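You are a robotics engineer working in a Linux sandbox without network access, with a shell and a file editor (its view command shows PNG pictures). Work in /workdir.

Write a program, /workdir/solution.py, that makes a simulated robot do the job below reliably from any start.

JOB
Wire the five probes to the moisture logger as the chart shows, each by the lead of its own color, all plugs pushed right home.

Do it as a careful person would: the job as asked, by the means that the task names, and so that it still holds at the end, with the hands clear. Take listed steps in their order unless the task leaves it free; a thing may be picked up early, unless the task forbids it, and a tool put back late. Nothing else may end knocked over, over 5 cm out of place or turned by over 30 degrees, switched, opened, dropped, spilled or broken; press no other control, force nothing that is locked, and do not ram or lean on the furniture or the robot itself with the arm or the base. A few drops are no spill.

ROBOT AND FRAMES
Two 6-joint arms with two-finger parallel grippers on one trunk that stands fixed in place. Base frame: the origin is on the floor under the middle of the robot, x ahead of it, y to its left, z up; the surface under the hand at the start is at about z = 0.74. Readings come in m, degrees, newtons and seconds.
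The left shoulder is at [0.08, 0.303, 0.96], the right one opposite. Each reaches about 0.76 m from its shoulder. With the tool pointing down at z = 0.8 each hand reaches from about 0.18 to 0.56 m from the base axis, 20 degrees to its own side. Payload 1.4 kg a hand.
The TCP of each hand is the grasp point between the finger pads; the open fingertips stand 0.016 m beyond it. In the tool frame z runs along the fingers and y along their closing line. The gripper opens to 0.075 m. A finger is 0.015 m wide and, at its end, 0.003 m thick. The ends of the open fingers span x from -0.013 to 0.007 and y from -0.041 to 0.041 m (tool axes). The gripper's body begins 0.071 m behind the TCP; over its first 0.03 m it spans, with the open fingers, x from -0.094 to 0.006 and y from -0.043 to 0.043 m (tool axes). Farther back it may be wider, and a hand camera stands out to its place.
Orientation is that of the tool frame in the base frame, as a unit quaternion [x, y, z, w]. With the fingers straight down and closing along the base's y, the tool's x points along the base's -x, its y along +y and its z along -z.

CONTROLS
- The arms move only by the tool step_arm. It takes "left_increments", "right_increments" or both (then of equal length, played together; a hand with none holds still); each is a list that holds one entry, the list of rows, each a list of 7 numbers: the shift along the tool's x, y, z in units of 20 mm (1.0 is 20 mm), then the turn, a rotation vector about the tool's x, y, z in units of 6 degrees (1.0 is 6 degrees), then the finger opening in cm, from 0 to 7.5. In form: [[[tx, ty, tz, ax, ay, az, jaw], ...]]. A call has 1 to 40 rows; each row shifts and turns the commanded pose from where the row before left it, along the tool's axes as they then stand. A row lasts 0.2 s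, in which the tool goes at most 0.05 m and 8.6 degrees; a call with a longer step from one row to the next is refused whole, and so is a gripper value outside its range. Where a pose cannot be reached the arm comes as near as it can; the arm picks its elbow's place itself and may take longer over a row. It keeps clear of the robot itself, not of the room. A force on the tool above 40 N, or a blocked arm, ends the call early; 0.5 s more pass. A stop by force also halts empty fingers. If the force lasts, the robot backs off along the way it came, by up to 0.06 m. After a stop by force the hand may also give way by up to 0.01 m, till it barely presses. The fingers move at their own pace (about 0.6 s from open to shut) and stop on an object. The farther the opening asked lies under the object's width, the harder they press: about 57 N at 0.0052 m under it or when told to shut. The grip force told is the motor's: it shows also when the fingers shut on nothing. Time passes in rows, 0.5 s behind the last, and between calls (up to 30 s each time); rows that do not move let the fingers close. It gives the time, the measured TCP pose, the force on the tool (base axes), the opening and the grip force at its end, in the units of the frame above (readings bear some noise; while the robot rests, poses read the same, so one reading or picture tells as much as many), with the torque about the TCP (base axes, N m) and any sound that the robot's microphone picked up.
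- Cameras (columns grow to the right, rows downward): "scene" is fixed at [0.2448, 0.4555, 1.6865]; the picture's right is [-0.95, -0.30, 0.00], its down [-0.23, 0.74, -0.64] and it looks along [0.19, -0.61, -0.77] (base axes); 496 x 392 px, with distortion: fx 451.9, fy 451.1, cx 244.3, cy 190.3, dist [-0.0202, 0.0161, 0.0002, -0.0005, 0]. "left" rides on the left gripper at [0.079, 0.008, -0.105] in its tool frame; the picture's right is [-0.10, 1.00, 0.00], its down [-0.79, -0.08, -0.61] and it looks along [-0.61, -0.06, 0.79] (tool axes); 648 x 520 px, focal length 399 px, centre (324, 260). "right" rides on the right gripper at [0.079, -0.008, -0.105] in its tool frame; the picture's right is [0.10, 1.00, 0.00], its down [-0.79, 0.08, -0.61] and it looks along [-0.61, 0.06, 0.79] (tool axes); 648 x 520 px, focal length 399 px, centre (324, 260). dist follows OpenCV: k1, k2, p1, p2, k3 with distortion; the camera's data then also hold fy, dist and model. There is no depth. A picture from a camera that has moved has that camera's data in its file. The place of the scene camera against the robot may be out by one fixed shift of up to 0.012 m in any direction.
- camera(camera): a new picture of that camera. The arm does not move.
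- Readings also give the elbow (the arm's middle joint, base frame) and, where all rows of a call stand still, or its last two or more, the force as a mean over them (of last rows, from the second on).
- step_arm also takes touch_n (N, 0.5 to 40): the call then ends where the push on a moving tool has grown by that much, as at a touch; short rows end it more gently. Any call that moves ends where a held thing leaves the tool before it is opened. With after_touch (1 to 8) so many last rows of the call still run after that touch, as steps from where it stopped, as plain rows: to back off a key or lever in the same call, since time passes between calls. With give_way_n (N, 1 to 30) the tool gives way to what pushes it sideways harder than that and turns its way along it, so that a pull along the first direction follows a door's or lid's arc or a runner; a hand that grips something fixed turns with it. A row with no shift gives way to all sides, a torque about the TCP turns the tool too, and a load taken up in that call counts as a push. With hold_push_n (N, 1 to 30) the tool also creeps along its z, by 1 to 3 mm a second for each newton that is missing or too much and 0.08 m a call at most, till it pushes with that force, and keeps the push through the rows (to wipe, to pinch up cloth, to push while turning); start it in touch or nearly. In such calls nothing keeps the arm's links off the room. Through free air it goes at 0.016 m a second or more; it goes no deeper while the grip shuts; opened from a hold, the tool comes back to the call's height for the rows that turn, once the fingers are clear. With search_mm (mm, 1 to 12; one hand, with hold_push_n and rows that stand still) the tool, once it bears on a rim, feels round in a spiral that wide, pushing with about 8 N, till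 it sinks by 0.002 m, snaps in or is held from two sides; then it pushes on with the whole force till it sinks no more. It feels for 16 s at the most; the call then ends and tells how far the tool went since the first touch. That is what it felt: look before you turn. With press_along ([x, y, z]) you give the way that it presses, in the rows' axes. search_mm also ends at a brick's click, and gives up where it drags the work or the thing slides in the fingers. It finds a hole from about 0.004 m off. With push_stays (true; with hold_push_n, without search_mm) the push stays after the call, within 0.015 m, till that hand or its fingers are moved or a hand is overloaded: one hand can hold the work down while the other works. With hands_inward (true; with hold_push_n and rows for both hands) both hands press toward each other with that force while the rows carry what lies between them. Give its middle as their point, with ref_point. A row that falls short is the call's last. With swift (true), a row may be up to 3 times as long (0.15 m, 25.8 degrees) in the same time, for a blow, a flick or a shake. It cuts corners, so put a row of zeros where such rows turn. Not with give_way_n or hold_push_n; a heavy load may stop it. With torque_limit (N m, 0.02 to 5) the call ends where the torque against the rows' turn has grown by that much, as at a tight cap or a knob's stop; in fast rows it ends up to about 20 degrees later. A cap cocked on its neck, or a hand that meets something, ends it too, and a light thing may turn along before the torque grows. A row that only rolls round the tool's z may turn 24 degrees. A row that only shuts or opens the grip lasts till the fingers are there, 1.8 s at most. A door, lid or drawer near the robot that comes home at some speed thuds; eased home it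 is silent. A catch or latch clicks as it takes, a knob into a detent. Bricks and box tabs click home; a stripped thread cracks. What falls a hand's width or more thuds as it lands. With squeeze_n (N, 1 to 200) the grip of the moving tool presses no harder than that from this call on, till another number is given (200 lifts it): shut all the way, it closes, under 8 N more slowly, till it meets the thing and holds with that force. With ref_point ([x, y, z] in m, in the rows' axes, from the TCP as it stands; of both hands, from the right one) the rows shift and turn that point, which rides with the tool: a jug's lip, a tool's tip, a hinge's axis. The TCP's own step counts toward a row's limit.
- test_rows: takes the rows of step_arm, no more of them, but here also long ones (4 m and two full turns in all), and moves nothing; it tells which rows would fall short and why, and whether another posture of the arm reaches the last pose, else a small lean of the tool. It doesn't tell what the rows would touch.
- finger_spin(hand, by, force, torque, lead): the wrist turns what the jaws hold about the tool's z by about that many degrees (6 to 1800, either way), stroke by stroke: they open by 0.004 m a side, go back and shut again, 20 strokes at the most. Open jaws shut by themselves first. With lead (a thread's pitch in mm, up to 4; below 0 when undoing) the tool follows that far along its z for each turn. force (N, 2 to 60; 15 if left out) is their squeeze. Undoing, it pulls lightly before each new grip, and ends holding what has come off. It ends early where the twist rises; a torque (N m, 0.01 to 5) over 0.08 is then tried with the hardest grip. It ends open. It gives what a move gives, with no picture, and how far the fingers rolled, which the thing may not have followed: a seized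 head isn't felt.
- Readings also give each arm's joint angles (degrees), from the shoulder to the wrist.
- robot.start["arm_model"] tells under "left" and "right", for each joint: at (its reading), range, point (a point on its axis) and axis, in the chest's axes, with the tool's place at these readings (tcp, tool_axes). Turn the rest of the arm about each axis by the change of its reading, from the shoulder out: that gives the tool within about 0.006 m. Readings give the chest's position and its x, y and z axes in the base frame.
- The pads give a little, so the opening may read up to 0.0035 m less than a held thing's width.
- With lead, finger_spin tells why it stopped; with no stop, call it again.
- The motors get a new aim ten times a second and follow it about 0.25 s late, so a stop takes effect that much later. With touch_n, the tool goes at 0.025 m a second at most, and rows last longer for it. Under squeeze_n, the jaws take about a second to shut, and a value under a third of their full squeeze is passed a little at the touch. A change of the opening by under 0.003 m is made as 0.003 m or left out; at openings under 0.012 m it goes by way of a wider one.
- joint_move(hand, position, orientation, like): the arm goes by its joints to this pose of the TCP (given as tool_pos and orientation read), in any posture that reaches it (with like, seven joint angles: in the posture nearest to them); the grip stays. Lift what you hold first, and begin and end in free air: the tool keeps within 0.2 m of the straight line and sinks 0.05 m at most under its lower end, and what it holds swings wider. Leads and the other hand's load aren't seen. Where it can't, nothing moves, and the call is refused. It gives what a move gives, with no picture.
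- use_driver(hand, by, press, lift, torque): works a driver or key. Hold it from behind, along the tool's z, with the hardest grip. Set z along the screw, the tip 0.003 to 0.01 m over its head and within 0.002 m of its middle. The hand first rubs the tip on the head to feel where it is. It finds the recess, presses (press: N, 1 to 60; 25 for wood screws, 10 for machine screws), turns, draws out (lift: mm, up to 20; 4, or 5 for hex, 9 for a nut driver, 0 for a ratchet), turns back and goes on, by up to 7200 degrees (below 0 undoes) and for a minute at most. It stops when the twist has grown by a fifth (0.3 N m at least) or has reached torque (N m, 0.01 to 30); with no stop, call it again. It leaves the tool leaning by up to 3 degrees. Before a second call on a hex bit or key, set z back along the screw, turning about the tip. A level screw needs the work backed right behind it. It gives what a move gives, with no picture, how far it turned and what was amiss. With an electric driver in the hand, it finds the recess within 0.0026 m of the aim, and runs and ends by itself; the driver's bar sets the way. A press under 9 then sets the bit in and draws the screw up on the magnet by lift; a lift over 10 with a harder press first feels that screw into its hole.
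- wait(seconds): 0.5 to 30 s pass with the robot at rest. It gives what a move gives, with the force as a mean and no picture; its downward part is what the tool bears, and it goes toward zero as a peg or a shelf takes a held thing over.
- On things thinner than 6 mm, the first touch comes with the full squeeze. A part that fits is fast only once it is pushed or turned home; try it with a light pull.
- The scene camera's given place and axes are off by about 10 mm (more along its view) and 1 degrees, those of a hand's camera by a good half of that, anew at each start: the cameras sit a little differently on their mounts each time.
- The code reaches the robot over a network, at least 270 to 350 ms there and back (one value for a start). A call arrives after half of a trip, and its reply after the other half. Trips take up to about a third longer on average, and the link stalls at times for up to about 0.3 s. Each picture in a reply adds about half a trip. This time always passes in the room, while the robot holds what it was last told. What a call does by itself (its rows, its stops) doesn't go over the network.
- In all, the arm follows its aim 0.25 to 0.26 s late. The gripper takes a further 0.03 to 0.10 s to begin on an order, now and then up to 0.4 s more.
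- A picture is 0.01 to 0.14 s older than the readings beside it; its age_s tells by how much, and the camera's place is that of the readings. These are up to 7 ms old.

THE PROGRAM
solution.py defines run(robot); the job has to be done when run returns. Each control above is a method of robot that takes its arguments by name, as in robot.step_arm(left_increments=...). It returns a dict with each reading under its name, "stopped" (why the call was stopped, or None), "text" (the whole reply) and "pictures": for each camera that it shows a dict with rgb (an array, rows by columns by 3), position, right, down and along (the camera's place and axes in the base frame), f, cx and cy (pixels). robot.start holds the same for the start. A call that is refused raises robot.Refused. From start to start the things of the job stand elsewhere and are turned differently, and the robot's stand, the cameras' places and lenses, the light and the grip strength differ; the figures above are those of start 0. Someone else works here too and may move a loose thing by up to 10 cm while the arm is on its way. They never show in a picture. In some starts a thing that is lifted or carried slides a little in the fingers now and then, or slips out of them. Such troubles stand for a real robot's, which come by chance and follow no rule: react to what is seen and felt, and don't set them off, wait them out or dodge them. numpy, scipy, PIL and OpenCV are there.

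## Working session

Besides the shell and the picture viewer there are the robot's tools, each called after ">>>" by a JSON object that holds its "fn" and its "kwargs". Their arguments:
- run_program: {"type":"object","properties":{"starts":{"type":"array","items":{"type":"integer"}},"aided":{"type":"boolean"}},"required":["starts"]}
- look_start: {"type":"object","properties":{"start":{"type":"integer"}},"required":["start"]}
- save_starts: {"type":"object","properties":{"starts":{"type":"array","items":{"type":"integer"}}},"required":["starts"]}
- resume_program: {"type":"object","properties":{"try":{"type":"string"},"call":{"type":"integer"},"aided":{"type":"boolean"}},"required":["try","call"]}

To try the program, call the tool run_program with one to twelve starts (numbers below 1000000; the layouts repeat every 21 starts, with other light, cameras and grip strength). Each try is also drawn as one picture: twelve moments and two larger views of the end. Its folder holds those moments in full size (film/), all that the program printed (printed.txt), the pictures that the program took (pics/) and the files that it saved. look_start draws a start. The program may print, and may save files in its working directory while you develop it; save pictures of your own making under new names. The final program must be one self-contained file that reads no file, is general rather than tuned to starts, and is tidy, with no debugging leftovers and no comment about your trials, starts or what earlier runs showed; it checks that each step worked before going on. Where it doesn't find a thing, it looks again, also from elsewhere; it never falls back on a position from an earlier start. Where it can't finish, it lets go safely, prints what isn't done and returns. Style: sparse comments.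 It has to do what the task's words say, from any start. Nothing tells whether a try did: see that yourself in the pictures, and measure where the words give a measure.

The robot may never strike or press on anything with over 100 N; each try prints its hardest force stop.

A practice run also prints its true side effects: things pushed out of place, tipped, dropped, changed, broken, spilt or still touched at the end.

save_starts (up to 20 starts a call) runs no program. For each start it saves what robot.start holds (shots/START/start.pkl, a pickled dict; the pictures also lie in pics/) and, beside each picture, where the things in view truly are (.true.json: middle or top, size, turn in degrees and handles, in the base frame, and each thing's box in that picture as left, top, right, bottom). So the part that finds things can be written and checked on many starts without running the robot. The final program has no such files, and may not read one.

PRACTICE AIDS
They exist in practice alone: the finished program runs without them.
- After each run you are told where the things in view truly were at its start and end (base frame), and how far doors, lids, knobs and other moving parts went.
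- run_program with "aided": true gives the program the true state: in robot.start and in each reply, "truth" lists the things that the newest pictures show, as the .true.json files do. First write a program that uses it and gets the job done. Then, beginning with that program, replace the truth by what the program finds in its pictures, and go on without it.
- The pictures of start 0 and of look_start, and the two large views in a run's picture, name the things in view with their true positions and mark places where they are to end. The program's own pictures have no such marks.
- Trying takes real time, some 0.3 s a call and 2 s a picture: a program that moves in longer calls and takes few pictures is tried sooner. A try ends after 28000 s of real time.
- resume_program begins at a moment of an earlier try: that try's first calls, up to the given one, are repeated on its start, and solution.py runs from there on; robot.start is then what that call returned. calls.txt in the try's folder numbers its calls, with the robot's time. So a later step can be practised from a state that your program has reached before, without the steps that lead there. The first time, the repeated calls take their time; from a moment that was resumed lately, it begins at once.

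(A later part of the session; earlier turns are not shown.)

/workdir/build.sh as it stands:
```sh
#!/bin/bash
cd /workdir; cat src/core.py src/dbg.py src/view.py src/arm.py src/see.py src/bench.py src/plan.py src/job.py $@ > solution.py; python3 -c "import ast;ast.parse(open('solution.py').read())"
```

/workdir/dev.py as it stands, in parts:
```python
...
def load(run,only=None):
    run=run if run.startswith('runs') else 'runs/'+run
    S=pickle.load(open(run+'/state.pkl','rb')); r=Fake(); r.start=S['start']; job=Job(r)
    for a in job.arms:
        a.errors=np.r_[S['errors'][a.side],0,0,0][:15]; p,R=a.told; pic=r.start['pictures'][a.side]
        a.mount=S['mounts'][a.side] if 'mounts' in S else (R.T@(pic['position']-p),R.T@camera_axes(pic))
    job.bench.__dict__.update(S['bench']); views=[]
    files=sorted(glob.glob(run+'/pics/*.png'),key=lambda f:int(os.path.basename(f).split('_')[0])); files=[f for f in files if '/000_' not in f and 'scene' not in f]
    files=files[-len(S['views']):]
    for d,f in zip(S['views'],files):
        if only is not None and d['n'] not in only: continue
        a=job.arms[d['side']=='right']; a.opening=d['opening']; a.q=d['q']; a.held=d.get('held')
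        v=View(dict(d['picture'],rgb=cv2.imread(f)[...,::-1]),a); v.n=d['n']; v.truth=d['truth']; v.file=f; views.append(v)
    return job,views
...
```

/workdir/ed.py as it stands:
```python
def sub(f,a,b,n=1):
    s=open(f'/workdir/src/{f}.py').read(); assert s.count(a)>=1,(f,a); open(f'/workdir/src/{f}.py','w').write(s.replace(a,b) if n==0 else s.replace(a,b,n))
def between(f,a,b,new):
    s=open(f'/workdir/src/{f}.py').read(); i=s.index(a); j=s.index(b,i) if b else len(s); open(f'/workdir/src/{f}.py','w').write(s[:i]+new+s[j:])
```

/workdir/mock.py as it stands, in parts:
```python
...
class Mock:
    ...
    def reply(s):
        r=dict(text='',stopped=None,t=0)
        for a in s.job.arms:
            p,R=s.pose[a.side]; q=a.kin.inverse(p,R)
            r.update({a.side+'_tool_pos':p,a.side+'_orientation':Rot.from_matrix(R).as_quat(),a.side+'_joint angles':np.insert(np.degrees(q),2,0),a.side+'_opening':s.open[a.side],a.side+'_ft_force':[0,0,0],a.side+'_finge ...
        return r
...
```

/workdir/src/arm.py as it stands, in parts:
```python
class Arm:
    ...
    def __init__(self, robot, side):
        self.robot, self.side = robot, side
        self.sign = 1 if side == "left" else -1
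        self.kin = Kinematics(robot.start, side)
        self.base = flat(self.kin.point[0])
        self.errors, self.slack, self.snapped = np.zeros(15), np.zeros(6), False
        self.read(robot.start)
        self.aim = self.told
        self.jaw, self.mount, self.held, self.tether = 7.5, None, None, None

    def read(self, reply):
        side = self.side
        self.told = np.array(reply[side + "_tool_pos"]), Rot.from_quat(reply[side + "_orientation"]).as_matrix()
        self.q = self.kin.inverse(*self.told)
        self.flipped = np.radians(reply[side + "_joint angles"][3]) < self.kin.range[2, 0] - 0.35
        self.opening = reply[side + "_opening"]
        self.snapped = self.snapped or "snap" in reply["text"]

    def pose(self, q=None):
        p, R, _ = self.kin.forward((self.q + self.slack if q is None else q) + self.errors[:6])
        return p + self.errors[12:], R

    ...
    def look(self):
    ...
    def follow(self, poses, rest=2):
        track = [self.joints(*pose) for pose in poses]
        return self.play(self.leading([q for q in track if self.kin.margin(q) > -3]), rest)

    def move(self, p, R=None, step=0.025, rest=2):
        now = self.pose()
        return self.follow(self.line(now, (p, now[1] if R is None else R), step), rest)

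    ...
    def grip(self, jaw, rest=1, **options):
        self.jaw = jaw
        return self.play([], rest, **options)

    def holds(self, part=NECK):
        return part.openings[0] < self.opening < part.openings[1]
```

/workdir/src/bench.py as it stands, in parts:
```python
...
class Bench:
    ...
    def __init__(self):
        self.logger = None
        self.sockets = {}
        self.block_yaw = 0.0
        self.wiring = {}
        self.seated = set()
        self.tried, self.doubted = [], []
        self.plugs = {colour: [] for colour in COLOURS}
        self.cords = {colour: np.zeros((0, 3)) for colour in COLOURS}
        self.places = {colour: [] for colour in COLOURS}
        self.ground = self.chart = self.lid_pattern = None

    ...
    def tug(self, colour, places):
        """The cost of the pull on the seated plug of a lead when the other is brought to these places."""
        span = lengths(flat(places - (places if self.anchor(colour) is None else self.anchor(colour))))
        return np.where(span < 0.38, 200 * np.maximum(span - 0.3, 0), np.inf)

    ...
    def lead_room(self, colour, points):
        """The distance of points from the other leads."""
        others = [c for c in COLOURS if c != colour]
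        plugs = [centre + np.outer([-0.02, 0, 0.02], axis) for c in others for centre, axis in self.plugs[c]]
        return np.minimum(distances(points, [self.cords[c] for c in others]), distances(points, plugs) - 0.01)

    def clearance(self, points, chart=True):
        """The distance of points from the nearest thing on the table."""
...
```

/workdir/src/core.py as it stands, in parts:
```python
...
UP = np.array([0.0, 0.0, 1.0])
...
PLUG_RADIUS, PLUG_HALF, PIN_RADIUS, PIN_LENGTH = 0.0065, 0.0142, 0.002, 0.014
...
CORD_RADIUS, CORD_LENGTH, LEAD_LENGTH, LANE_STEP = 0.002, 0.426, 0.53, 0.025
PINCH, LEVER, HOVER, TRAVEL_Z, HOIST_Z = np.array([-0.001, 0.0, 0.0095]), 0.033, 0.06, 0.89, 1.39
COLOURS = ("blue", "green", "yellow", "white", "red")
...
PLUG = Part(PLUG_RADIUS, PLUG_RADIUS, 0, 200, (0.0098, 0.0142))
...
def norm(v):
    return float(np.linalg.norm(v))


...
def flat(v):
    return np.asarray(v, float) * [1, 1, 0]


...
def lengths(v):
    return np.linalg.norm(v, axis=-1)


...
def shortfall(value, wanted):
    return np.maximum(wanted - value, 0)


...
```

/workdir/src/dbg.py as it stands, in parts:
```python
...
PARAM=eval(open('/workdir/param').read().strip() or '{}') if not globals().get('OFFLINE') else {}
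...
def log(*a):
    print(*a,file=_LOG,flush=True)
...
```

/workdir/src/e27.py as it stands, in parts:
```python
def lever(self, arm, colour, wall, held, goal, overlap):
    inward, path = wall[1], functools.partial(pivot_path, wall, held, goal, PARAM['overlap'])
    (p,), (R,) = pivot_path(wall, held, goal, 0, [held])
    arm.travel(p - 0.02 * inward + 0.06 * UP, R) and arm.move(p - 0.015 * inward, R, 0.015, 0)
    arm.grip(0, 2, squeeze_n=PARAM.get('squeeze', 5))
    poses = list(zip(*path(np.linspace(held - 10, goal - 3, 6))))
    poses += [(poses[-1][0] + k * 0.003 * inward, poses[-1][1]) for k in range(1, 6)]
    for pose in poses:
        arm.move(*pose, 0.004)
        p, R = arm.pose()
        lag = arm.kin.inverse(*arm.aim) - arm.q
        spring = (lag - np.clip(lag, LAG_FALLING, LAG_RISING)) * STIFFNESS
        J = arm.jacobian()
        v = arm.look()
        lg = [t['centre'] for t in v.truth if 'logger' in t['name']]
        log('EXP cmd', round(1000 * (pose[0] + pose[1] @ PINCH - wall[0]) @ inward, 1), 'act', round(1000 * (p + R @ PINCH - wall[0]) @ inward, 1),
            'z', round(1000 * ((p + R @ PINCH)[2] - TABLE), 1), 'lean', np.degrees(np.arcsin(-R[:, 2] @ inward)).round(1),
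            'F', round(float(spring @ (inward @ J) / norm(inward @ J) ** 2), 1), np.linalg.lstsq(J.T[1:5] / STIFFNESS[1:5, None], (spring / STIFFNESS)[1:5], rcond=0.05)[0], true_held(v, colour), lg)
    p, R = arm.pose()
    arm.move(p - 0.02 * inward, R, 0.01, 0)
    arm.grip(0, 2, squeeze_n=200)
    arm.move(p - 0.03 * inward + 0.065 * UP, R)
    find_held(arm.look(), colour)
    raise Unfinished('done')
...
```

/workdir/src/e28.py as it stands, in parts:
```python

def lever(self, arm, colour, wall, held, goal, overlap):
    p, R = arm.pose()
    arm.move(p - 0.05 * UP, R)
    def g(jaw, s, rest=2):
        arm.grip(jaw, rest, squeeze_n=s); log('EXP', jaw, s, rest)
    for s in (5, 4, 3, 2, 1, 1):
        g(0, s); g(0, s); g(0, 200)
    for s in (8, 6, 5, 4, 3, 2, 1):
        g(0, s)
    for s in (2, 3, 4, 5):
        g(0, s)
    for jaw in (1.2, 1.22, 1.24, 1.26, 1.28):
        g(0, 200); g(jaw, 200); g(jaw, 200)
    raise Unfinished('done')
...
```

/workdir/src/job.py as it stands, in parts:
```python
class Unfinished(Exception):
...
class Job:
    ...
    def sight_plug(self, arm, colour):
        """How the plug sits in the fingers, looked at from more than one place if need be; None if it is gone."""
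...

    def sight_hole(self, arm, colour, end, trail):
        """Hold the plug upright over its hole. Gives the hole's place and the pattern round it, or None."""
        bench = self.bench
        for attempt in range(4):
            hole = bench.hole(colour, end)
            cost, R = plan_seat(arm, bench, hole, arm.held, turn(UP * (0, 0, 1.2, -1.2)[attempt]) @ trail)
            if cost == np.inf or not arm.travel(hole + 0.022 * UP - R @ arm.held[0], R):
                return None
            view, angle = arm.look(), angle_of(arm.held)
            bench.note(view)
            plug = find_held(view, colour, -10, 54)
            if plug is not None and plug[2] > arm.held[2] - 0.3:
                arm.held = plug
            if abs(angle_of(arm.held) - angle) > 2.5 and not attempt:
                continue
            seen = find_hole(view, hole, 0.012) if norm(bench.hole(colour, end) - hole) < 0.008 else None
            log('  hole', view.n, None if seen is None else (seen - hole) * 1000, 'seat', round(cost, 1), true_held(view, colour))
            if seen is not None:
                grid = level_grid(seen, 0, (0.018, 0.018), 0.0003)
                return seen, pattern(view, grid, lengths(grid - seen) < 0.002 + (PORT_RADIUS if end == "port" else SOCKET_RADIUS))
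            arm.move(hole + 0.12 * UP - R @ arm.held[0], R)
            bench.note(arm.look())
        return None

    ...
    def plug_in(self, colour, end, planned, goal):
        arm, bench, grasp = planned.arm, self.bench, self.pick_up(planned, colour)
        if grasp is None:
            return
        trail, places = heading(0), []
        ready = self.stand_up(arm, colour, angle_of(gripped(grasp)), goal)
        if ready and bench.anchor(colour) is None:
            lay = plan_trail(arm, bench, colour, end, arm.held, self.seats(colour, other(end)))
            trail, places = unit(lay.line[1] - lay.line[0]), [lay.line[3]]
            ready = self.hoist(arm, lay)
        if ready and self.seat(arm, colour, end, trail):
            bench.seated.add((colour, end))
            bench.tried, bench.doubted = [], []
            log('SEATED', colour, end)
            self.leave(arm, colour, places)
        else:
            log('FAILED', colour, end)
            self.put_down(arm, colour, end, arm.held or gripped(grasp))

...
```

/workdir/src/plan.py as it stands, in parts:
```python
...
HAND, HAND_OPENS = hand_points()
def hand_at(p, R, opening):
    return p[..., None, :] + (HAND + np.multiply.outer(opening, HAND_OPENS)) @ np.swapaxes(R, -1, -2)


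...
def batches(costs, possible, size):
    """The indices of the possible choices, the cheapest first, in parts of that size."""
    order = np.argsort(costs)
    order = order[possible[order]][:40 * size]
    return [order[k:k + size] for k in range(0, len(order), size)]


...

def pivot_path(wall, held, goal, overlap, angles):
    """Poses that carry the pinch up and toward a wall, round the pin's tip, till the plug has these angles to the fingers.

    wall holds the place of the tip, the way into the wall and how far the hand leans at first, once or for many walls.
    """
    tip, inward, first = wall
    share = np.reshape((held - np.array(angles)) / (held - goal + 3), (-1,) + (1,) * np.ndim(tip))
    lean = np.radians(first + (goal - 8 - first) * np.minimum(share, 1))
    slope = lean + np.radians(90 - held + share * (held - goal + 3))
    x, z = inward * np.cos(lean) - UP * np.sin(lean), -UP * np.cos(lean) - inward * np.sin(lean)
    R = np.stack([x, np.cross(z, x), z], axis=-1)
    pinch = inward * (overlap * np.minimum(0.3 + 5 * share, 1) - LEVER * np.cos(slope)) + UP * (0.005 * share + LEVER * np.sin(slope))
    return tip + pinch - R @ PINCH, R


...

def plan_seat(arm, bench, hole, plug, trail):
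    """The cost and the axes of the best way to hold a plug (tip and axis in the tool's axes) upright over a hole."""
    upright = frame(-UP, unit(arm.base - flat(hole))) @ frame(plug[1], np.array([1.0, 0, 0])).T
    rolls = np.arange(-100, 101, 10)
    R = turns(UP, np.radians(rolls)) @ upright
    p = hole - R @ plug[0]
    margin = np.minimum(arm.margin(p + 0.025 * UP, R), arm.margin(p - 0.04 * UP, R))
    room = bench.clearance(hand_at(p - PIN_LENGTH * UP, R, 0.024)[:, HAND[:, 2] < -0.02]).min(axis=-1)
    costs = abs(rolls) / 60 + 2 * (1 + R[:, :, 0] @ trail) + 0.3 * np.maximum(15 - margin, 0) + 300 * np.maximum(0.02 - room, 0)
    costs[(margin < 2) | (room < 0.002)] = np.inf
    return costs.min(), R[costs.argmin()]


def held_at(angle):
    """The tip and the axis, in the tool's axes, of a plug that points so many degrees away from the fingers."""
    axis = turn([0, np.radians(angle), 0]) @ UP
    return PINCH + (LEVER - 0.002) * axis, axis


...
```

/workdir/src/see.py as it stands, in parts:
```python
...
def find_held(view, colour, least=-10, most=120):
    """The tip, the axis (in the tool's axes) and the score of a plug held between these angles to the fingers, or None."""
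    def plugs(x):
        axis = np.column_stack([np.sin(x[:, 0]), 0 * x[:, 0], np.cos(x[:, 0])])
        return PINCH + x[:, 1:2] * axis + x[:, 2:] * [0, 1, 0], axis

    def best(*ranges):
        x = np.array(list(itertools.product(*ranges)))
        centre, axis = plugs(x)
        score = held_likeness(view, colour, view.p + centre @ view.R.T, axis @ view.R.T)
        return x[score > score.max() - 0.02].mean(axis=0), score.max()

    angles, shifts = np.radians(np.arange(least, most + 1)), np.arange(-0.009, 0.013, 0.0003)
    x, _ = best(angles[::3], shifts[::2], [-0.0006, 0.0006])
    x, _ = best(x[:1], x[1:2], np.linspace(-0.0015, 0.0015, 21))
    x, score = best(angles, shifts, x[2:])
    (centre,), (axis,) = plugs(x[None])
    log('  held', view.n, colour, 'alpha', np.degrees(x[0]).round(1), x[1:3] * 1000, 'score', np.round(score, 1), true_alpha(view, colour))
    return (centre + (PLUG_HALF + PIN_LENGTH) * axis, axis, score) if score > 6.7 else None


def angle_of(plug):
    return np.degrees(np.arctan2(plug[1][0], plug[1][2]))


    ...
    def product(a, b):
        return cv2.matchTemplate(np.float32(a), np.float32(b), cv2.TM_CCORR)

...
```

```bash
cd /workdir && cat > t50.py <<'E'
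import pickle,glob,numpy as np,collections
for d in sorted(glob.glob('runs/02[0-6]_start*')):
    try: S=pickle.load(open(d+'/state.pkl','rb'))
    except Exception: continue
    H=collections.defaultdict(list)
    for v in S['views']:
        T=v['truth'] or []
        c=collections.Counter(t['name'] for t in T)
        for t in T:
            if 'plug' in t['name'] or 'lead' in t['name'] or 'walnut' in t['name']: continue
            H[t['name']].append((v['n'],np.array(t['centre'])))
    out=[]
    for k,h in H.items():
        tot=np.linalg.norm(h[-1][1]-h[0][1])
        j=[(a[0],b[0],int(1000*np.linalg.norm(b[1]-a[1]))) for a,b in zip(h,h[1:]) if np.linalg.norm(b[1]-a[1])>0.015]
        if tot>0.004: out.append(f'{k}:{tot*1000:.0f}{j or ""}')
    print(d[5:],out)
E
python3 t50.py | cut -c1-250; grep -h "holds True 0.01" runs/02[2-6]*/log.txt | sort | uniq -c; for d in runs/02[26]*; do echo -n "$d "; grep -B1 "holds True 0.01" $d/log.txt | grep -o "\(left\|right\).*open [0-9.]* [0-9.]*" | awk '{print substr($1,1,1) $(NF-1)"/"int($NF)}' | head -12 | tr '\n' ' '; echo; done
```

```text
020_start0 []
020_start1 []
020_start2 []
020_start3 []
020_start4 []
020_start5 []
020_start6 []
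020_start7 ['oak test block:21']
020_start8 []
020_start9 []
021_start0 []
021_start1 []
021_start2 ['oak test block:10']
021_start3 ['moisture logger:5']
021_start4 []
021_start5 ['oak test block:31']
021_start6 ['moisture logger:6']
021_start7 ['moisture logger:42[(1245, 1288, 42)]']
021_start8 ['air probe stand:4']
021_start9 ['window slab core:175[(892, 903, 172)]']
022_start10 ['oak test block:157[(924, 957, 32), (957, 959, 34), (961, 963, 81), (963, 965, 81), (965, 967, 80), (967, 969, 78), (969, 971, 69), (971, 973, 17), (973, 981, 124), (998, 1124, 74), (1129, 1149, 99)]']
022_start11 ['oak test block:21', 'air probe stand:6']
022_start12 ['oak test block:384[(626, 659, 18), (659, 661, 42), (661, 663, 39), (663, 671, 75), (688, 701, 411), (718, 737, 197), (817, 829, 123), (829, 831, 117), (831, 833, 53), (833, 835, 96), (835, 837, 25), (837, 839, 35), (839, 841, 78), (841,
022_start13 ['oak test block:21']
022_start14 ['moisture logger:186[(373, 482, 180)]']
022_start15 []
022_start16 ['oak test block:30', 'moisture logger:65[(525, 537, 124), (1654, 1659, 21)]']
022_start17 ['air probe stand:318[(908, 914, 306), (916, 918, 26)]']
022_start5 ['oak test block:39']
022_start9 ['window slab core:13']
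023_start11 []
023_start14 []
023_start5 []
023_start9 []
024_start12 []
024_start14 []
024_start15 []
024_start5 []
024_start6 []
025_start14 []
025_start35 []
025_start5 []
026_start0 ['middle slab core:12', 'moisture logger:8']
026_start1 ['moisture logger:28']
026_start10 ['oak test block:31', 'middle slab core:5', 'moisture logger:22']
026_start12 ['moisture logger:126', 'door slab core:34[(117, 520, 34)]']
026_start15 ['moisture logger:92[(98, 340, 30), (768, 811, 15)]', 'middle slab core:10']
026_start3 ['moisture logger:26']
      1   holds True 0.0107
      7   holds True 0.0113
      8   holds True 0.0114
     11   holds True 0.0115
     41   holds True 0.0116
     30   holds True 0.0117
    117   holds True 0.0118
     41   holds True 0.0119
      8   holds True 0.012
      4   holds True 0.0122
      1   holds True 0.0124
runs/022_start10 l11.8/51 r11.8/51 r11.8/52 r11.8/52 l11.8/52 r12.2/52 l11.8/53 r11.8/51 r11.8/51 r11.8/50 l11.8/51 l11.8/51 
runs/022_start11 l11.8/58 r11.8/58 l11.8/54 r11.8/58 r11.8/55 l11.8/58 r11.8/56 r11.6/59 r11.8/57 l11.5/56 r11.4/58 r11.5/59 
runs/022_start12 l11.6/50 r11.8/49 r11.6/49 r11.8/49 r11.5/51 r11.8/50 r11.8/51 r11.5/52 r11.3/50 
runs/022_start13 l11.9/51 r11.6/54 r11.6/52 r11.6/53 r11.6/54 l11.6/53 r11.6/53 r11.6/51 l11.9/51 r11.6/53 r11.6/52 r11.6/51 
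runs/022_start14 r11.6/48 r12.0/49 r12.4/48 r12.0/48 r11.6/48 r12.0/49 r11.6/49 r12.0/49 r11.6/50 r11.6/50 r11.6/50 r11.6/50 
runs/022_start15 l11.9/51 l11.9/53 l11.8/53 l11.9/52 l11.8/51 l11.9/50 l11.8/52 l11.9/51 l11.9/51 l11.8/50 l10.7/48 l11.9/52 
runs/022_start16 r11.8/58 l11.8/57 r11.8/58 r11.8/57 l11.8/55 r11.8/58 l11.8/59 l12.2/57 r11.8/59 r11.8/58 r11.8/58 r11.8/58 
runs/022_start17 l11.9/57 l11.9/56 l11.8/56 l11.9/57 l11.9/54 l11.8/57 l11.9/57 l11.8/53 r11.9/55 l11.9/57 l11.9/57 l11.9/56 
runs/022_start5 r11.7/50 r11.7/49 r11.7/49 l11.7/49 r11.7/53 r11.3/52 r11.7/52 l11.7/51 l11.3/53 r11.3/52 l11.3/52 r11.7/52 
runs/022_start9 r11.7/49 l11.7/49 r11.4/51 r11.9/49 l11.7/49 r11.9/49 r11.7/51 l11.7/49 r11.7/51 r11.7/51 r11.7/51 r11.7/52 
runs/026_start0 r11.6/55 r11.6/54 r11.6/55 l11.6/56 r11.6/57 l11.6/56 r11.6/53 r11.3/53 r11.6/56 r11.6/56 r11.6/56 r11.6/54 
runs/026_start1 r11.8/53 r11.8/52 r11.3/53 r11.8/54 r11.8/55 l11.5/56 r11.8/54 r11.8/54 r11.5/57 r11.8/54 r11.8/55 r11.5/56 
runs/026_start10 r11.8/52 r11.8/52 r11.8/52 r11.8/51 r11.8/53 l11.8/50 r11.8/51 r11.8/52 r11.8/52 r11.8/52 l11.8/53 r11.8/50 
runs/026_start12 r11.8/51 r11.5/51 r11.8/49 l11.6/51 r11.8/49 r11.6/52 r11.8/50 r11.6/52 r11.8/49 r11.8/48 r11.8/49 r11.8/51 
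runs/026_start15 l11.9/51 l11.9/53 l11.9/52 l11.8/53 l11.9/52 l11.9/50 l11.9/52 l11.9/51 l11.9/51 l11.8/51 l11.9/52 l11.9/53 
runs/026_start3 r11.8/56 r11.4/56 l11.8/55 r11.8/54 r11.8/59 r11.4/59 r11.4/59 r11.8/56 l11.8/58 r11.8/57 r11.8/55 r11.8/55 
```

```bash
cd /workdir && cp -r src old/src_026 && cat > /tmp/e.py <<'E'
from ed import *
between('plan','def pivot_path','def plan_seat','''def pivot_path(wall, held, goal, shares, lever=LEVER):
    """Poses that carry the pinch up and toward a wall, round the pin's tip, from one angle of the plug to another.

    wall holds the place of the tip, the way into the wall and how far the hand leans at first, once or for many walls.
    The plug ends just so steep that its pin, and not its body, touches the wall.
    """
    tip, inward, first = wall
    share = np.reshape(shares, (-1,) + (1,) * np.ndim(tip))
    lean = np.radians(first + (goal + STEEPEST - 92 - first) * share)
    slope = np.radians((first + 90 - held) * (1 - share) + STEEPEST * share)
    x, z = inward * np.cos(lean) - UP * np.sin(lean), -UP * np.cos(lean) - inward * np.sin(lean)
    R = np.stack([x, np.cross(z, x), z], axis=-1)
    pinch = UP * (0.005 * share + lever * np.sin(slope)) - inward * (lever * np.cos(slope) + PIN_RADIUS * np.sin(slope))
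    return tip + pinch - R @ PINCH, R


def plan_pivot(arm, bench, colour, held, goal, start):
    """The cheapest wall at which a plug, held at that angle to the fingers, can be levered round to the goal."""
    styles = ((0, 0.009), (9, 0.009), (18, 0.009), (9, 0.019), (18, 0.019))
    feet, inward, costs, flatter, height = (np.array(part) for part in zip(*(
        wall + style for wall, style in itertools.product(bench.walls(), styles))))
    walls = feet + np.outer(height, UP), inward, (max(held - 60, goal + STEEPEST - 92) - flatter)[:, None]
    costs += flatter / 7 + 150 * (height - 0.009) + 15 * lengths(flat(feet - start)) + bench.tug(colour, feet)
    costs += 200 * shortfall(bench.lead_room(colour, feet - 0.02 * inward), 0.02)
    costs += sum(4 * (lengths(flat(feet - place)) < 0.05) for place in bench.stalled)
    p, R = pivot_path(walls, held, goal, np.linspace(0, 1, 4))
    p, R = np.vstack([p, p[[0, 3]] - 0.025 * inward + [[0 * UP], [0.05 * UP]]]), R[[0, 1, 2, 3, 0, 3]]
    margin = arm.margin(p.reshape(-1, 3), R.reshape(-1, 3, 3)).reshape(len(p), -1).min(axis=0)
    costs += 0.3 * shortfall(margin, 10)
    best = np.inf, None
    for part in batches(costs, margin > 3, 30):
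        if costs[part[0]] >= best[0]:
            break
        room = bench.clearance(hand_at(p[:, part], R[:, part], 0.013))
        room = np.min([room[..., HAND[:, 2] < -0.02].min(axis=(0, 2)), room[4].min(axis=1),
                       bench.clearance(walls[0][part] - 0.05 * inward[part]) - 0.02], axis=0)
        total = np.where(room > 0.002, costs[part] + 400 * shortfall(room, 0.01), np.inf)
        if total.min() < best[0]:
            best = total.min(), [item[part[total.argmin()]] for item in walls]
    return best


''')
sub('core','PINCH, LEVER, HOVER, TRAVEL_Z, HOIST_Z = np.array([-0.001, 0.0, 0.0095]), 0.033, 0.06, 0.89, 1.39','PINCH, LEVER, STEEPEST = np.array([-0.001, 0.0, 0.0095]), 0.033, 66\nHOVER, TRAVEL_Z, HOIST_Z = 0.06, 0.89, 1.39')
sub('bench','self.tried, self.doubted = [], []','self.tried, self.doubted, self.stalled = [], [], []')
sub('job','bench.tried, bench.doubted = [], []','bench.tried, bench.doubted, bench.stalled = [], [], []')
sub('arm','self.jaw, self.mount, self.held, self.tether = 7.5, None, None, None','self.jaw, self.loose, self.mount, self.held, self.tether = 7.5, 1.21, None, None, None')
sub('arm','self.opening = reply[side + "_opening"]','self.opening, self.squeeze = reply[side + "_opening"], reply[side + "_finger_force"]')
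sub('arm','''    def holds(self''','''    def ease(self):
        """Loosen the grip on a plug till it can be turned between the pads; the opening for that is learnt on the way."""
        for attempt in range(3):
            self.grip(self.loose, 2)
            self.loose += np.clip((self.squeeze - PARAM.get('squeeze', 3.2)) / 140, -0.01, 0.04)
            log('  eased', self.jaw, self.squeeze)
            if self.squeeze < 4.8 or attempt == 2:
                break
            self.grip(0, 2)

    def holds(self''')
between('job','    def lever(self','    def sight_hole','''    def lever(self, arm, wall, held, goal, lever, give):
        """One stroke against a wall with the plug held loosely. Gives the pose at its end, or None.

        The arm yields like a spring; it may do so by give, which keeps the push too light to shift the wall.
        """
        inward, shares = wall[1], np.linspace(0, 1, 12)
        p, R = pivot_path(wall, held, goal, shares, lever)
        go = arm.move if norm(arm.pose()[0] - p[0]) < 0.1 else arm.travel
        if not (go(p[0] - 0.02 * inward + 0.06 * UP, R[0]) and arm.move(p[0] - 0.012 * inward, R[0], 0.015, 0)):
            return None
        arm.ease()
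        beyond = 0.007
        arm.follow(list(zip(p + np.outer(np.minimum(0.3 + 5 * shares, 1), beyond * inward), R)))
        for _ in range(3):
            end = arm.pose()
            short = (p[-1] - end[0] + (R[-1] - end[1]) @ PINCH) @ inward
            step = min(short + 0.001, give - beyond - short)
            log('  stage', np.round([1000 * beyond, 1000 * short, np.degrees(np.arcsin(-end[1][:, 2] @ inward))], 1))
            if step < 0.002 or not arm.holds(PLUG):
                break
            beyond += step
            arm.follow([(p[-1] + (beyond - step / 2) * inward, R[-1]), (p[-1] + beyond * inward, R[-1])])
        end = arm.pose()
        arm.move(end[0] - 0.01 * inward, end[1], 0.01, 0)
        arm.grip(0, 2)
        arm.move(end[0] - 0.03 * inward + 0.065 * UP, end[1])
        return end

    def stand_up(self, arm, colour, held, goal):
        """Lever the plug against a wall until it points nearly along the fingers."""
        plug, wall, deeper = find_held(arm.look(), colour, held - 8, held + 8) or held_at(held), None, 0
        for stroke in range(4):
            last, wall = wall, plan_pivot(arm, self.bench, colour, held, goal, arm.pose()[0])[1]
            if wall is None or not arm.holds(PLUG):
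                break
            deeper *= last is not None and norm(flat(wall[0] - last[0])) < 0.04
            log('wall', wall[0] * 1000, wall[1][:2] * 100, wall[2], 'goal', goal, 'deeper', round(deeper * 1000, 1))
            end = self.lever(arm, (wall[0] + deeper * wall[1], *wall[1:]), held, goal, norm(plug[0] - PINCH), 0.017 + 0.003 * stroke)
            plug = self.sight_plug(arm, colour)
            if plug is None or angle_of(plug) < goal + 7 + 2 * stroke:
                break
            held = angle_of(plug) + 4
            if end is None or stroke:
                self.bench.stalled.append(wall[0])
            if end is not None:
                deeper = np.clip((end[0] + end[1] @ plug[0] - wall[0]) @ wall[1] + PIN_RADIUS, -0.004, 0.03)
        arm.held = plug
        return plug is not None and 3 < angle_of(plug) < 46

''')
sub('see','''    return (centre + (PLUG_HALF + PIN_LENGTH) * axis, axis, score) if score > 6.7 else None''','''    return (centre + (PLUG_HALF + PIN_LENGTH) * axis, axis, score) if score > np.interp(x[0], [1.0, 1.3], [6.7, 4.5]) else None''')
sub('dbg',"job.bench.__dict__.update(S['bench'])","job.bench.__dict__.update(S['bench'])")
E
python3 /tmp/e.py && ./build.sh && cat t44.py | head -30; cat t36.py
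```

```text
from t36 import *
import dev
dev.log=lambda *a:None
ims=[]
def ang(g): return '%s%s'%(g.arm.side[0].upper(),np.round(Rot.from_matrix(g.tilt).as_euler('ZXY',degrees=True)).astype(int).tolist()) if g.arm else ''
for run in sys.argv[1:]:
    job,V=first(run); b=job.bench; b.tried=[]; b.doubted=[]
    im,px=mosaic(job,V); draw_bench(job,im,px); t=time.time(); order=job.order(); print('==',run,order,round(time.time()-t,1))
    for c in order:
        t=time.time(); cost,g,goal=job.plan_plugging(c,'port'); t1=time.time()-t; line=f'{c[0]} {cost:.1f} {ang(g) if g else ""}'
        if cost>9:
            t=time.time(); g2=job.plan_by_plug(c,'port'); line+=f' | plug {g2.cost:.1f} {"NECK" if g2.part is NECK else ""}{ang(g2)} {time.time()-t:.1f}s'
            if g2.cost>18:
                tr=job.traced(c,V)
                if len(tr[0]):
                    dots(im,px(tr[0]),BGR[c],1)
                    rods,ways=cord_rods(b,*tr,[b.cords[o] for o in COLOURS if o!=c],tr[2].max()/2)
                    g3=min((plan_grasp(a,b,rods,CORD,CORD_ANGLES) for a in job.arms),key=lambda g:g.cost); line+=f' | cord {g3.cost:.1f} {ang(g3)}'
                    if g3.arm: dots(im,px(g3.centre),(0,0,0),4)
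                    t=time.time()
                    for a in job.arms:
                        D=plan_drag(a,b,*tr)
                        if D.poses: line+=f' | drag {a.side} {D.cost:.1f} lean {np.degrees(np.arccos(-D.poses[0][1][2,2])):.0f}'; dots(im,px(np.linspace(*D.line,20)),(255,0,255),1.5)
                    line+=f' {time.time()-t:.1f}s'
        b.expect(c); b.seated|={(c,'port')}
        S=job.seats(c,'probe'); sc=job.seat_costs(c,'probe'); a=job.nearest(b.hole(c,'port')); lay=plan_trail(a,b,c,'port',held_at(22),S); dots(im,px(lay.line),BGR[c],3)
        line+=' || '+' '.join(f'{a.side[0]}{v:.0f}/{sc[a][1]}' for a,v in S.items())+f' bed {lay.cost:.1f} {(lay.line[1][:2]*1000).round()}'
        print(line,f'{t1:.1f}s'); b.seated|={(c,'probe')}
    ims.append(im[40:400,40:760])
mont(ims,'v/a.png',2,0.9,sys.argv[1:])
from dev import *
import re
def first(run):
    job,V=load(run,set(range(0,75)))
    ck=sorted(glob.glob(f'runs/{run}/ck*.pkl'),key=lambda f:int(f.split('ck')[-1][:-4]))[0]
    S=pickle.load(open(ck,'rb')); b=job.bench; b.__dict__.update(S['bench']); V=[v for v in V if v.n<S['n']-1]
    for c in COLOURS: b.cords[c]=trace_cord(find_cord(V,c,b,TABLE+0.009,0.6),None)[0]
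    return job,V
if __name__=='__main__':
  ims=[]
  for run in sys.argv[1:]:
    job,V=first(run); b=job.bench
    im,px=mosaic(job,V); draw_bench(job,im,px)
    for c in ("yellow", "blue", "green", "red", "white"):
        seats={a:cost for a,(cost,_) in job.seats(c,'port',heading(0)).items()}
        res=[]
        for a in job.arms:
            t=time.time(); g=min([plan_grasp(a,b,one_rod(*pl),PLUG_RADIUS,PLUG_ANGLES) for pl in b.plugs[c]]+[Grasp(np.inf)],key=lambda g:g.cost)
            if g.arm is None: continue
            L=plan_lay(a,b,c,gripped(g),seats)
            if L.poses:
                print(run,c,a.side,'grasp',round(g.cost,1),'angle',round(angle_of(gripped(g))),'lay',round(L.cost,1),'roll',np.degrees(L.roll).round(),'A',L.line[0,:2]*1000,'B',L.line[-1,:2]*1000,'top',L.poses[0][0]*1000,'lean',np.degrees(np.arccos(-L.poses[0][1][2,2])).round(),round(time.time()-t,1))
                res.append((g.cost+L.cost,L))
        if res:
            L=min(res,key=lambda r:r[0])[1]; dots(im,px(L.line),BGR[c],2); dots(im,px(np.array([p for p,_ in L.poses])),BGR[c],0.8)
        b.expect(c); b.seated|={(c,'port'),(c,'probe')}
    ims.append(im[60:])
  mont(ims,'v/a.png',2,0.8,sys.argv[1:])
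```

```bash
cd /workdir && nproc; free -g | head -2; for r in 026_start0 026_start1 026_start3 026_start10; do timeout 500 python3 t44.py $r > /tmp/o_$r.txt 2>&1 & done; wait; cat /tmp/o_026_start{0,1,3,10}.txt
```

```text
2
               total        used        free      shared  buff/cache   available
Mem:               3           0           3           0           0           3
== 026_start0 ['yellow', 'blue', 'white', 'green', 'red'] 1.9
y 3.6 R[-24, 0, 15] || linf/22 r4/22 bed 13.8 [379.  31.] 0.5s
b 0.6 R[0, 0, 15] || linf/22 r2/22 bed 12.4 [377. 121.] 0.5s
w inf  | plug 0.8 L[0, 0, -12] 2.2s || linf/22 r5/22 bed 16.0 [ 380. -615.] 0.4s
g 12.5 R[0, -12, 0] | plug 1.8 R[0, -16, 0] 1.5s || l15/25 r6/25 bed 13.2 [378.  76.] 0.5s
r inf  | plug 4.0 R[180, 24, 0] 0.6s || linf/22 r4/22 bed 18.6 [ 391. -660.] 0.1s
== 026_start1 ['blue', 'yellow', 'white', 'red', 'green'] 1.4
b 0.5 R[0, 0, 15] || l16/31 r2/22 bed 14.8 [ 365. -421.] 0.3s
y 15.8 R[-36, -12, 8] | plug 2.2 R[180, 0, -33] 2.9s || linf/22 r2/22 bed 14.5 [373.  87.] 0.6s
w inf  | plug 0.0 L[180, 0, 0] 1.5s || linf/22 r4/22 bed 16.2 [372.  42.] 0.4s
r 15.5 R[12, -12, 0] | plug 1.2 R[0, -8, -12] 1.6s || linf/22 r3/22 bed 14.6 [ 361. -602.] 0.9s
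g 13.2 R[24, -12, 15] | plug 4.0 R[0, -16, -12] 1.4s || l11/22 r18/37 bed 17.1 [374. 133.] 0.5s
== 026_start3 ['blue', 'yellow', 'green', 'red', 'white'] 2.1
b 1.3 R[0, 0, 15] || l16/31 r3/22 bed 11.9 [ 374. -431.] 0.6s
y 27.6 L[-24, 0, 0] | plug 0.0 L[180, 0, 0] 2.0s || linf/22 r2/22 bed 11.2 [ 376. -521.] 0.6s
g 7.9 R[0, -12, 8] || l12/22 r18/37 bed 17.1 [375. 124.] 0.5s
r 10.7 R[12, -12, 22] | plug 4.0 R[0, -24, 0] 1.5s || linf/22 r3/22 bed 14.8 [ 389. -612.] 0.3s
w inf  | plug 2.6 L[0, 0, -33] 0.8s || linf/22 r5/22 bed 15.7 [ 377. -567.] 0.3s
== 026_start10 ['blue', 'yellow', 'white', 'green', 'red'] 1.6
b 1.2 R[0, 0, 15] || l28/37 r3/22 bed 12.3 [ 375. -470.] 0.5s
y inf  | plug 1.2 R[180, 8, -12] 3.0s || linf/22 r2/22 bed 13.6 [ 380. -561.] 0.4s
w inf  | plug 1.5 L[-162, 0, 0] 1.5s || linf/22 r5/22 bed 15.3 [383.  -7.] 0.3s
g 14.9 R[-24, -6, 8] | plug 5.5 R[162, 8, -24] 1.3s || l12/22 r13/34 bed 19.3 [388.  84.] 0.4s
r inf  | plug 4.1 R[180, 24, 0] 0.9s || linf/22 r3/22 bed 17.7 [ 385. -652.] 0.2s
```

```bash
cd /workdir && ./build.sh; echo "{'limit':420,'resume':'/workdir/runs/026_start1/ck106.pkl'}" > param
```

```text
(no output)
```

>>> {"fn": "resume_program", "kwargs": {"try": "026_start1", "call": 106, "aided": true}}

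```text
start 1: the program crashed; ended at 939 s after 314 calls; force stops 0; side effects: none; picture: runs/029_start1/film.png
truly, at the start (base frame, m): blue probe lead middle [0.373, -0.512, 0.743]; blue probe plug middle [0.366, -0.385, 0.746], turned -1.0 degrees; blue probe plug middle [0.413, -0.391, 0.746], turned 23.0 degrees; green probe lead middle [0.648, -0.265, 0.743]; green probe plug middle [0.593, -0.154, 0.746], turned -165.0 degrees; green probe plug middle [0.637, -0.135, 0.746], turned -162.0 degrees; yellow probe lead middle [0.382, 0.097, 0.743]; yellow probe plug middle [0.35, 0.221, 0.746], turned 36.0 degrees; yellow probe plug middle [0.398, 0.224, 0.746], turned 15.0 degrees; white probe lead middle [0.568, 0.168, 0.743]; white probe plug middle [0.472, 0.243, 0.746], turned 166.0 degrees; white probe plug middle [0.52, 0.24, 0.746], turned 161.0 degrees; red probe lead middle [0.616, -0.634, 0.743]; red probe plug middle [0.594, -0.509, 0.746], turned -170.0 degrees; air probe stand middle [0.467, -0.498, 0.775], turned -86.0 degrees; door slab core middle [0.506, -0.348, 0.775], turned -78.0 degrees
truly, at the end (base frame, m): blue probe lead middle [0.405, -0.274, 0.8]; blue probe plug middle [0.423, -0.427, 0.747], turned 112.0 degrees; green probe lead middle [0.648, -0.265, 0.743]; green probe plug middle [0.593, -0.154, 0.746], turned -165.0 degrees; green probe plug middle [0.637, -0.135, 0.746], turned -162.0 degrees; yellow probe lead middle [0.398, -0.602, 0.743]; yellow probe plug middle [0.374, -0.425, 0.746], turned -147.0 degrees; yellow probe plug middle [0.549, -0.71, 0.747], turned -112.0 degrees; white probe lead middle [0.568, 0.168, 0.743]; white probe plug middle [0.472, 0.243, 0.746], turned 166.0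 degrees; white probe plug middle [0.52, 0.24, 0.746], turned 161.0 degrees; red probe plug middle [0.549, -0.526, 0.746], turned 59.0 degrees; air probe stand middle [0.467, -0.499, 0.775], turned -86.0 degrees; door slab core middle [0.506, -0.348, 0.775], turned -78.0 degrees; moisture logger middle [0.387, -0.206, 0.762], turned -91.0 degrees; middle slab core middle [0.505, -0.209, 0.775], turned -94.0 degrees
Traceback (most recent call last):
  File "solution.py", line 2155, in run
    job.wire(colour)
    ~~~~~~~~^^^^^^^^
  File "solution.py", line 2138, in wire
    moves = 0 if self.advance(colour, self.open_ends(colour)[0], 9 + 4 * moves) else moves + 1
                 ~~~~~~~~~~~~^^^^^^^^^^^^^^^^^^^^^^^^^^^^^^^^^^^^^^^^^^^^^^^^^^
  File "solution.py", line 2109, in advance
    self.plug_in(colour, end, grasp, goal)
    ~~~~~~~~~~~~^^^^^^^^^^^^^^^^^^^^^^^^^^
  File "solution.py", line 2083, in plug_in
    arm, bench, grasp = planned.arm, self.bench, self.pick_up(planned, colour)
                                                 ~~~~~~~~~~~~^^^^^^^^^^^^^^^^^
  File "solution.py", line 1818, in pick_up
    if grasp and self.pinch(grasp):
                 ~~~~~~~~~~^^^^^^^
  File "solution.py", line 1795, in pinch
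    arm.move(p - 0.004 * UP, R, 0.006)
    ~~~~~~~~^^^^^^^^^^^^^^^^^^^^^^^^^^
  File "solution.py", line 472, in move
    return self.follow(self.line(now, (p, now[1] if R is None else R), step), rest)
           ~~~~~~~~~~~^^^^^^^^^^^^^^^^^^^^^^^^^^^^^^^^^^^^^^^^^^^^^^^^^^^^^^^^^^^^^
  File "solution.py", line 468, in follow
    return self.play(self.leading([q for q in track if self.kin.margin(q) > -3]), rest)
           ~~~~~~~~~^^^^^^^^^^^^^^^^^^^^^^^^^^^^^^^^^^^^^^^^^^^^^^^^^^^^^^^^^^^^^^^^^^^
  File "solution.py", line 429, in play
    reply = self.robot.step_arm(**{self.side + "_increments": [rows]}, **options)
  File "solution.py", line 184, in f
    if _N[0]>PARAM.get('limit',1500): raise SystemError('limit')
                                      ^^^^^^^^^^^^^^^^^^^^^^^^^^
SystemError: limit
```

```bash
cd /workdir && python3 dg.py 029_start1; grep -E "^wall|eased|stage|held|SEATED|FAILED" runs/029_start1/log.txt | cut -c1-150
```

```text
== runs/029_start1
106 b (380,-445>-110)v1 probe:2.3 GR[0,0,0][1,3,3][1,3,3] 82? W FAILED put NONE
131 b (396,-465>-139)v1 probe:8.7 GR[0,6,8][0,0,-5][2,1,-2] 85 W FAILED put NONE
154 b (407,-430>-157)v1 probe:3.8 GR[-12,0,0][2,0,3][2,1,3] 87 W FAILED put NONE
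178 b (407,-435>-161)v1 probe:4.3 GR[-12,0,0][2,-1,3][2,1,3] 86 W FAILED put NONE
202 b (410,-439>-158)v1 probe:6.3 GR[-12,0,0][3,1,3][3,1,3] 87 W FAILED put NONE
226 b (421,-442>-152)v1 probe:10.9 GR[0,0,-12] unseen[0,-1,3][1,1,3] put[360,-442]
245 b (367,-417>-112)v1 probe:1.9 GR[0,0,0][0,4,3][0,2,3] 86 W FAILED put NONE
270 b (421,-440>-149)v1 probe:8.2 GR[0,0,0][2,0,3][2,1,3] 87 W FAILED put NONE
296 b (426,-444>-150)v1 probe:inf GR[0,24,-12] unseen[2,3,0][2,5,3] put[360,-442]
314 b (365,-413>-127)v1 probe:1.8 GR[0,0,0][2,2,3][2,2,3] 86 W FAILED put NONE
338 b (410,-429>-158)v1 probe:4.2 GR[-12,0,0][1,3,3][1,2,3] 86 W FAILED put NONE
363 b (418,-437>-151)v1 probe:7.1 GR[0,6,0][0,1,-1][0,4,0] 90 W FAILED put NONE
386 y (341,220>90)(388,222>92)v1 port:15.4 GR[180,0,-33][0,-3,-2][0,0,-1] put[361,-392] HO
412 y (363,-432>113)v1 port:1.9 GR[24,0,15]
  held 122 blue alpha 82.0 [-0.3  0.8] score 5.1 TRUE 69/111
wall [ 377.5 -332.3  749. ] [  1.9 100. ] [30.] goal 22 deeper 0
  eased 1.21 0.1
  stage [ 7.  -6.9 -3.7]
FAILED blue probe
  held 145 blue alpha 85.5 [ 4.2 -0.4] score 6.9 TRUE 80/82
wall [ 377.5 -332.3  749. ] [  1.9 100. ] [22.] goal 22 deeper 0
  eased 1.2 0.1
  stage [ 7.  -6.9 -3.9]
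FAILED blue probe
  held 169 blue alpha 87.0 [-3.   0.2] score 7.6 TRUE 90
wall [ 377.5 -332.3  749. ] [  1.9 100. ] [30.] goal 22 deeper 0
  eased 1.19 0.1
  stage [ 7.  -6.  -3.7]
FAILED blue probe
  held 193 blue alpha 86.0 [-1.8  0.3] score 7.6 TRUE 90
wall [ 377.5 -332.3  749. ] [  1.9 100. ] [30.] goal 22 deeper 0
  eased 1.18 0.2
  stage [ 7.  -4.1 -4.1]
FAILED blue probe
  held 217 blue alpha 87.0 [-3.   0.3] score 7.7 TRUE 90
wall [ 377.5 -332.3  749. ] [  1.9 100. ] [30.] goal 22 deeper 0
  eased 1.17 0.1
  stage [ 7.  -6.1 -3.6]
FAILED blue probe
  held 261 blue alpha 86.5 [1.8 0.4] score 7.2 TRUE 90
wall [ 377.5 -332.3  749. ] [  1.9 100. ] [30.] goal 22 deeper 0
  eased 1.16 0.0
  stage [ 7.  -7.1 -3.9]
FAILED blue probe
  held 285 blue alpha 87.0 [-0.3  0.2] score 7.7 TRUE 90
wall [ 377.5 -332.3  749. ] [  1.9 100. ] [30.] goal 22 deeper 0
  eased 1.15 55.0
  eased 1.19 0.0
  stage [ 7.  -6.1 -3.8]
FAILED blue probe
  held 329 blue alpha 86.0 [0.6 0.2] score 7.0 TRUE 89/91
wall [ 377.5 -332.3  749. ] [  1.9 100. ] [30.] goal 22 deeper 0
  eased 1.18 0.0
  stage [ 7.  -6.9 -4. ]
FAILED blue probe
  held 354 blue alpha 86.5 [-1.5  0.2] score 7.5 TRUE 89/91
wall [ 377.5 -332.3  749. ] [  1.9 100. ] [30.] goal 22 deeper 0
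  eased 1.17 0.1
  stage [ 7.  -6.4 -3.8]
FAILED blue probe
  held 377 blue alpha 90.0 [ 3.  -0.1] score 7.3 TRUE 90
wall [ 377.5 -332.3  749. ] [  1.9 100. ] [30.] goal 22 deeper 0
  eased 1.16 0.0
  stage [ 7.  -6.7 -3.9]
FAILED blue probe
```

```bash
cd /workdir && cat > src/e28.py <<'E'

def lever(self, arm, colour, held, goal):
    p, R = arm.pose()
    def g(jaw, s, rest=2):
        arm.grip(jaw, rest, squeeze_n=s); log('EXP', jaw, s, rest)
    for jaw, s in ((0, 3), (0, 1), (0, 2), (1.21, 200), (1.23, 200)):
        arm.move(p - 0.063 * UP, R, 0.01)
        g(1.9, s); g(jaw, s, 3); g(jaw, s)
        arm.move(p - 0.03 * UP, R, 0.006); log('EXP up')
        find_held(arm.look(), colour, 60, 100)
        if not arm.holds(PLUG): break
    raise Unfinished('done')
Job.stand_up = lever
E
./build.sh src/e28.py; echo "{'limit':170,'resume':'/workdir/runs/026_start1/ck106.pkl'}" > param
```

```text
(no output)
```

>>> {"fn": "resume_program", "kwargs": {"try": "026_start1", "call": 106, "aided": true}}

```text
start 1: the program ran to its end; ended at 358 s after 46 calls; force stops 0; side effects: ml blue lead b is still touched; picture: runs/030_start1/film.png
truly, at the start (base frame, m): blue probe lead middle [0.373, -0.512, 0.743]; blue probe plug middle [0.366, -0.385, 0.746], turned -1.0 degrees; blue probe plug middle [0.413, -0.391, 0.746], turned 23.0 degrees; green probe lead middle [0.648, -0.265, 0.743]; green probe plug middle [0.593, -0.154, 0.746], turned -165.0 degrees; green probe plug middle [0.637, -0.135, 0.746], turned -162.0 degrees; yellow probe lead middle [0.382, 0.097, 0.743]; yellow probe plug middle [0.35, 0.221, 0.746], turned 36.0 degrees; yellow probe plug middle [0.398, 0.224, 0.746], turned 15.0 degrees; white probe lead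 middle [0.568, 0.168, 0.743]; white probe plug middle [0.472, 0.243, 0.746], turned 166.0 degrees; white probe plug middle [0.52, 0.24, 0.746], turned 161.0 degrees; red probe lead middle [0.616, -0.634, 0.743]; red probe plug middle [0.594, -0.509, 0.746], turned -170.0 degrees; air probe stand middle [0.467, -0.498, 0.775], turned -86.0 degrees; door slab core middle [0.506, -0.348, 0.775], turned -78.0 degrees
truly, at the end (base frame, m): blue probe lead middle [0.362, -0.26, 0.804]; blue probe plug middle [0.386, -0.449, 0.781], turned 59.0 degrees; green probe lead middle [0.648, -0.265, 0.743]; green probe plug middle [0.593, -0.154, 0.746], turned -165.0 degrees; green probe plug middle [0.637, -0.135, 0.746], turned -162.0 degrees; yellow probe lead middle [0.382, 0.097, 0.743]; yellow probe plug middle [0.35, 0.221, 0.746], turned 36.0 degrees; yellow probe plug middle [0.398, 0.224, 0.746], turned 15.0 degrees; white probe lead middle [0.568, 0.168, 0.743]; white probe plug middle [0.472, 0.243, 0.746], turned 166.0 degrees; white probe plug middle [0.52, 0.24, 0.746], turned 161.0 degrees; air probe stand middle [0.467, -0.498, 0.775], turned -86.0 degrees; door slab core middle [0.506, -0.348, 0.775], turned -78.0 degrees; moisture logger middle [0.387, -0.206, 0.762], turned -91.0 degrees; middle slab core middle [0.505, -0.209, 0.775], turned -94.0 degrees; long walnut block middle [0.352, 0.645, 0.749], turned -91.0 degrees
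Not finished: done
```

```bash
cd /workdir && sed -n '/holds True/,$p' runs/030_start1/log.txt | grep -v " pic " | sed 's/.* t \([0-9.]*\) p \(\[[^]]*\]\).* F \(.*\) open/\1 \2 \3 open/; s/elbow.*//' | head -70
```

```text
  holds True 0.0118
308.3 [ 374.8 -438.5  753.4] [-0.6 -0.2  5.9] open 11.8 54.2 
310.1 [ 376.3 -438.2  754.2] [0.6 0.2 0. ] open 18.9 0.0 
EXP 1.9 3 2
312.1 [ 376.1 -438.7  754.1] [ 1.4  0.2 -0.1] open 12.4 7.4 
EXP 0 3 3
313.4 [ 376.1 -438.7  754.1] [1.3 0.1 0.4] open 12.4 6.7 
EXP 0 3 2
315.8 [ 380.3 -437.   785.5] [ 0.3 -1.  -4. ] open 12.4 7.1 
EXP up
  held 127 blue alpha 64.5 [1.8 0.8] score 6.0 TRUE 70/110
318.4 [ 375.7 -438.5  753.6] [ 0.3 -0.3  3.6] open 12.6 6.7 
320.7 [ 376.7 -439.4  754. ] [-0.9  0.5 -0.2] open 19.3 0.0 
EXP 1.9 1 2
322.5 [ 376.8 -439.5  754. ] [ 1.6  0.  -0.3] open 12.8 1.5 
EXP 0 1 3
323.7 [ 376.7 -439.5  754. ] [ 2.  -1.2  0.2] open 12.8 1.7 
EXP 0 1 2
326.1 [ 379.1 -438.6  784.9] [-0.2  0.2 -3.9] open 12.6 1.5 
EXP up
  held 133 blue alpha 62.0 [2.4 0.6] score 6.1 TRUE 70/110
328.7 [ 375.3 -439.7  753.4] [-0.8  1.4  4.1] open 12.6 1.0 
330.3 [ 377.  -437.3  754. ] [0.  0.9 0.8] open 18.7 0.1 
EXP 1.9 2 2
332.3 [ 376.9 -437.5  754. ] [ 0.4 -0.3  0.9] open 12.6 6.0 
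EXP 0 2 3
333.6 [ 376.9 -437.5  754. ] [0.4 0.7 0. ] open 12.6 5.9 
EXP 0 2 2
336.0 [ 379.3 -439.2  785.3] [-0.3  0.3 -4.6] open 12.6 6.1 
EXP up
  held 139 blue alpha 68.5 [6.6 0.8] score 5.8 TRUE 70/110
338.5 [ 375.7 -438.6  753.6] [0.5 1.  4.2] open 12.6 6.2 
341.0 [ 376.4 -438.1  754. ] [-0.1 -0.4  0.2] open 18.5 0.0 
EXP 1.9 200 2
342.4 [ 376.3 -438.3  754. ] [ 1.5 -0.1 -1.1] open 11.8 51.8 
EXP 1.21 200 3
344.7 [ 376.4 -438.   754. ] [1.  0.4 0.4] open 11.8 52.2 
EXP 1.21 200 2
347.2 [ 379.7 -438.6  784.9] [-0.7  0.8 -4.4] open 11.8 52.2 
EXP up
  held 146 blue alpha 82.0 [5.4 0.9] score 5.9 TRUE 70/110
349.7 [ 376.  -439.   753.4] [0.5 1.6 5.2] open 11.8 52.2 
352.0 [ 377.3 -438.4  754. ] [-1.1  0.5  0.3] open 18.9 0.1 
EXP 1.9 200 2
353.4 [ 377.3 -438.6  754. ] [0.8 0.1 0. ] open 12.4 13.0 
EXP 1.23 200 3
354.6 [ 377.3 -438.6  754. ] [ 1.2  0.5 -0.5] open 12.4 13.3 
EXP 1.23 200 2
357.0 [ 379.4 -439.6  784.3] [ 0.5  0.6 -3.7] open 12.4 12.8 
EXP up
  held 152 blue alpha 84.0 [6.9 0.9] score 5.3 TRUE 70/110
```

```bash
cd /workdir && cat > /tmp/e.py <<'E'
from ed import *
between('arm','    def ease(self','    def holds(self','')
sub('arm','self.jaw, self.loose, self.mount, self.held, self.tether = 7.5, 1.21, None, None, None','self.jaw, self.mount, self.held, self.tether = 7.5, None, None, None')
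sub('job','        arm.ease()\n','        arm.grip(0, 2, squeeze_n=1)\n')
sub('job','''        arm.grip(0, 2)
        arm.move(end[0] - 0.03''','''        arm.grip(0, 2, squeeze_n=200)
        arm.move(end[0] - 0.03''')
E
python3 /tmp/e.py; ./build.sh; echo "{'limit':175,'resume':'/workdir/runs/026_start1/ck106.pkl'}" > param
```

```text
(no output)
```

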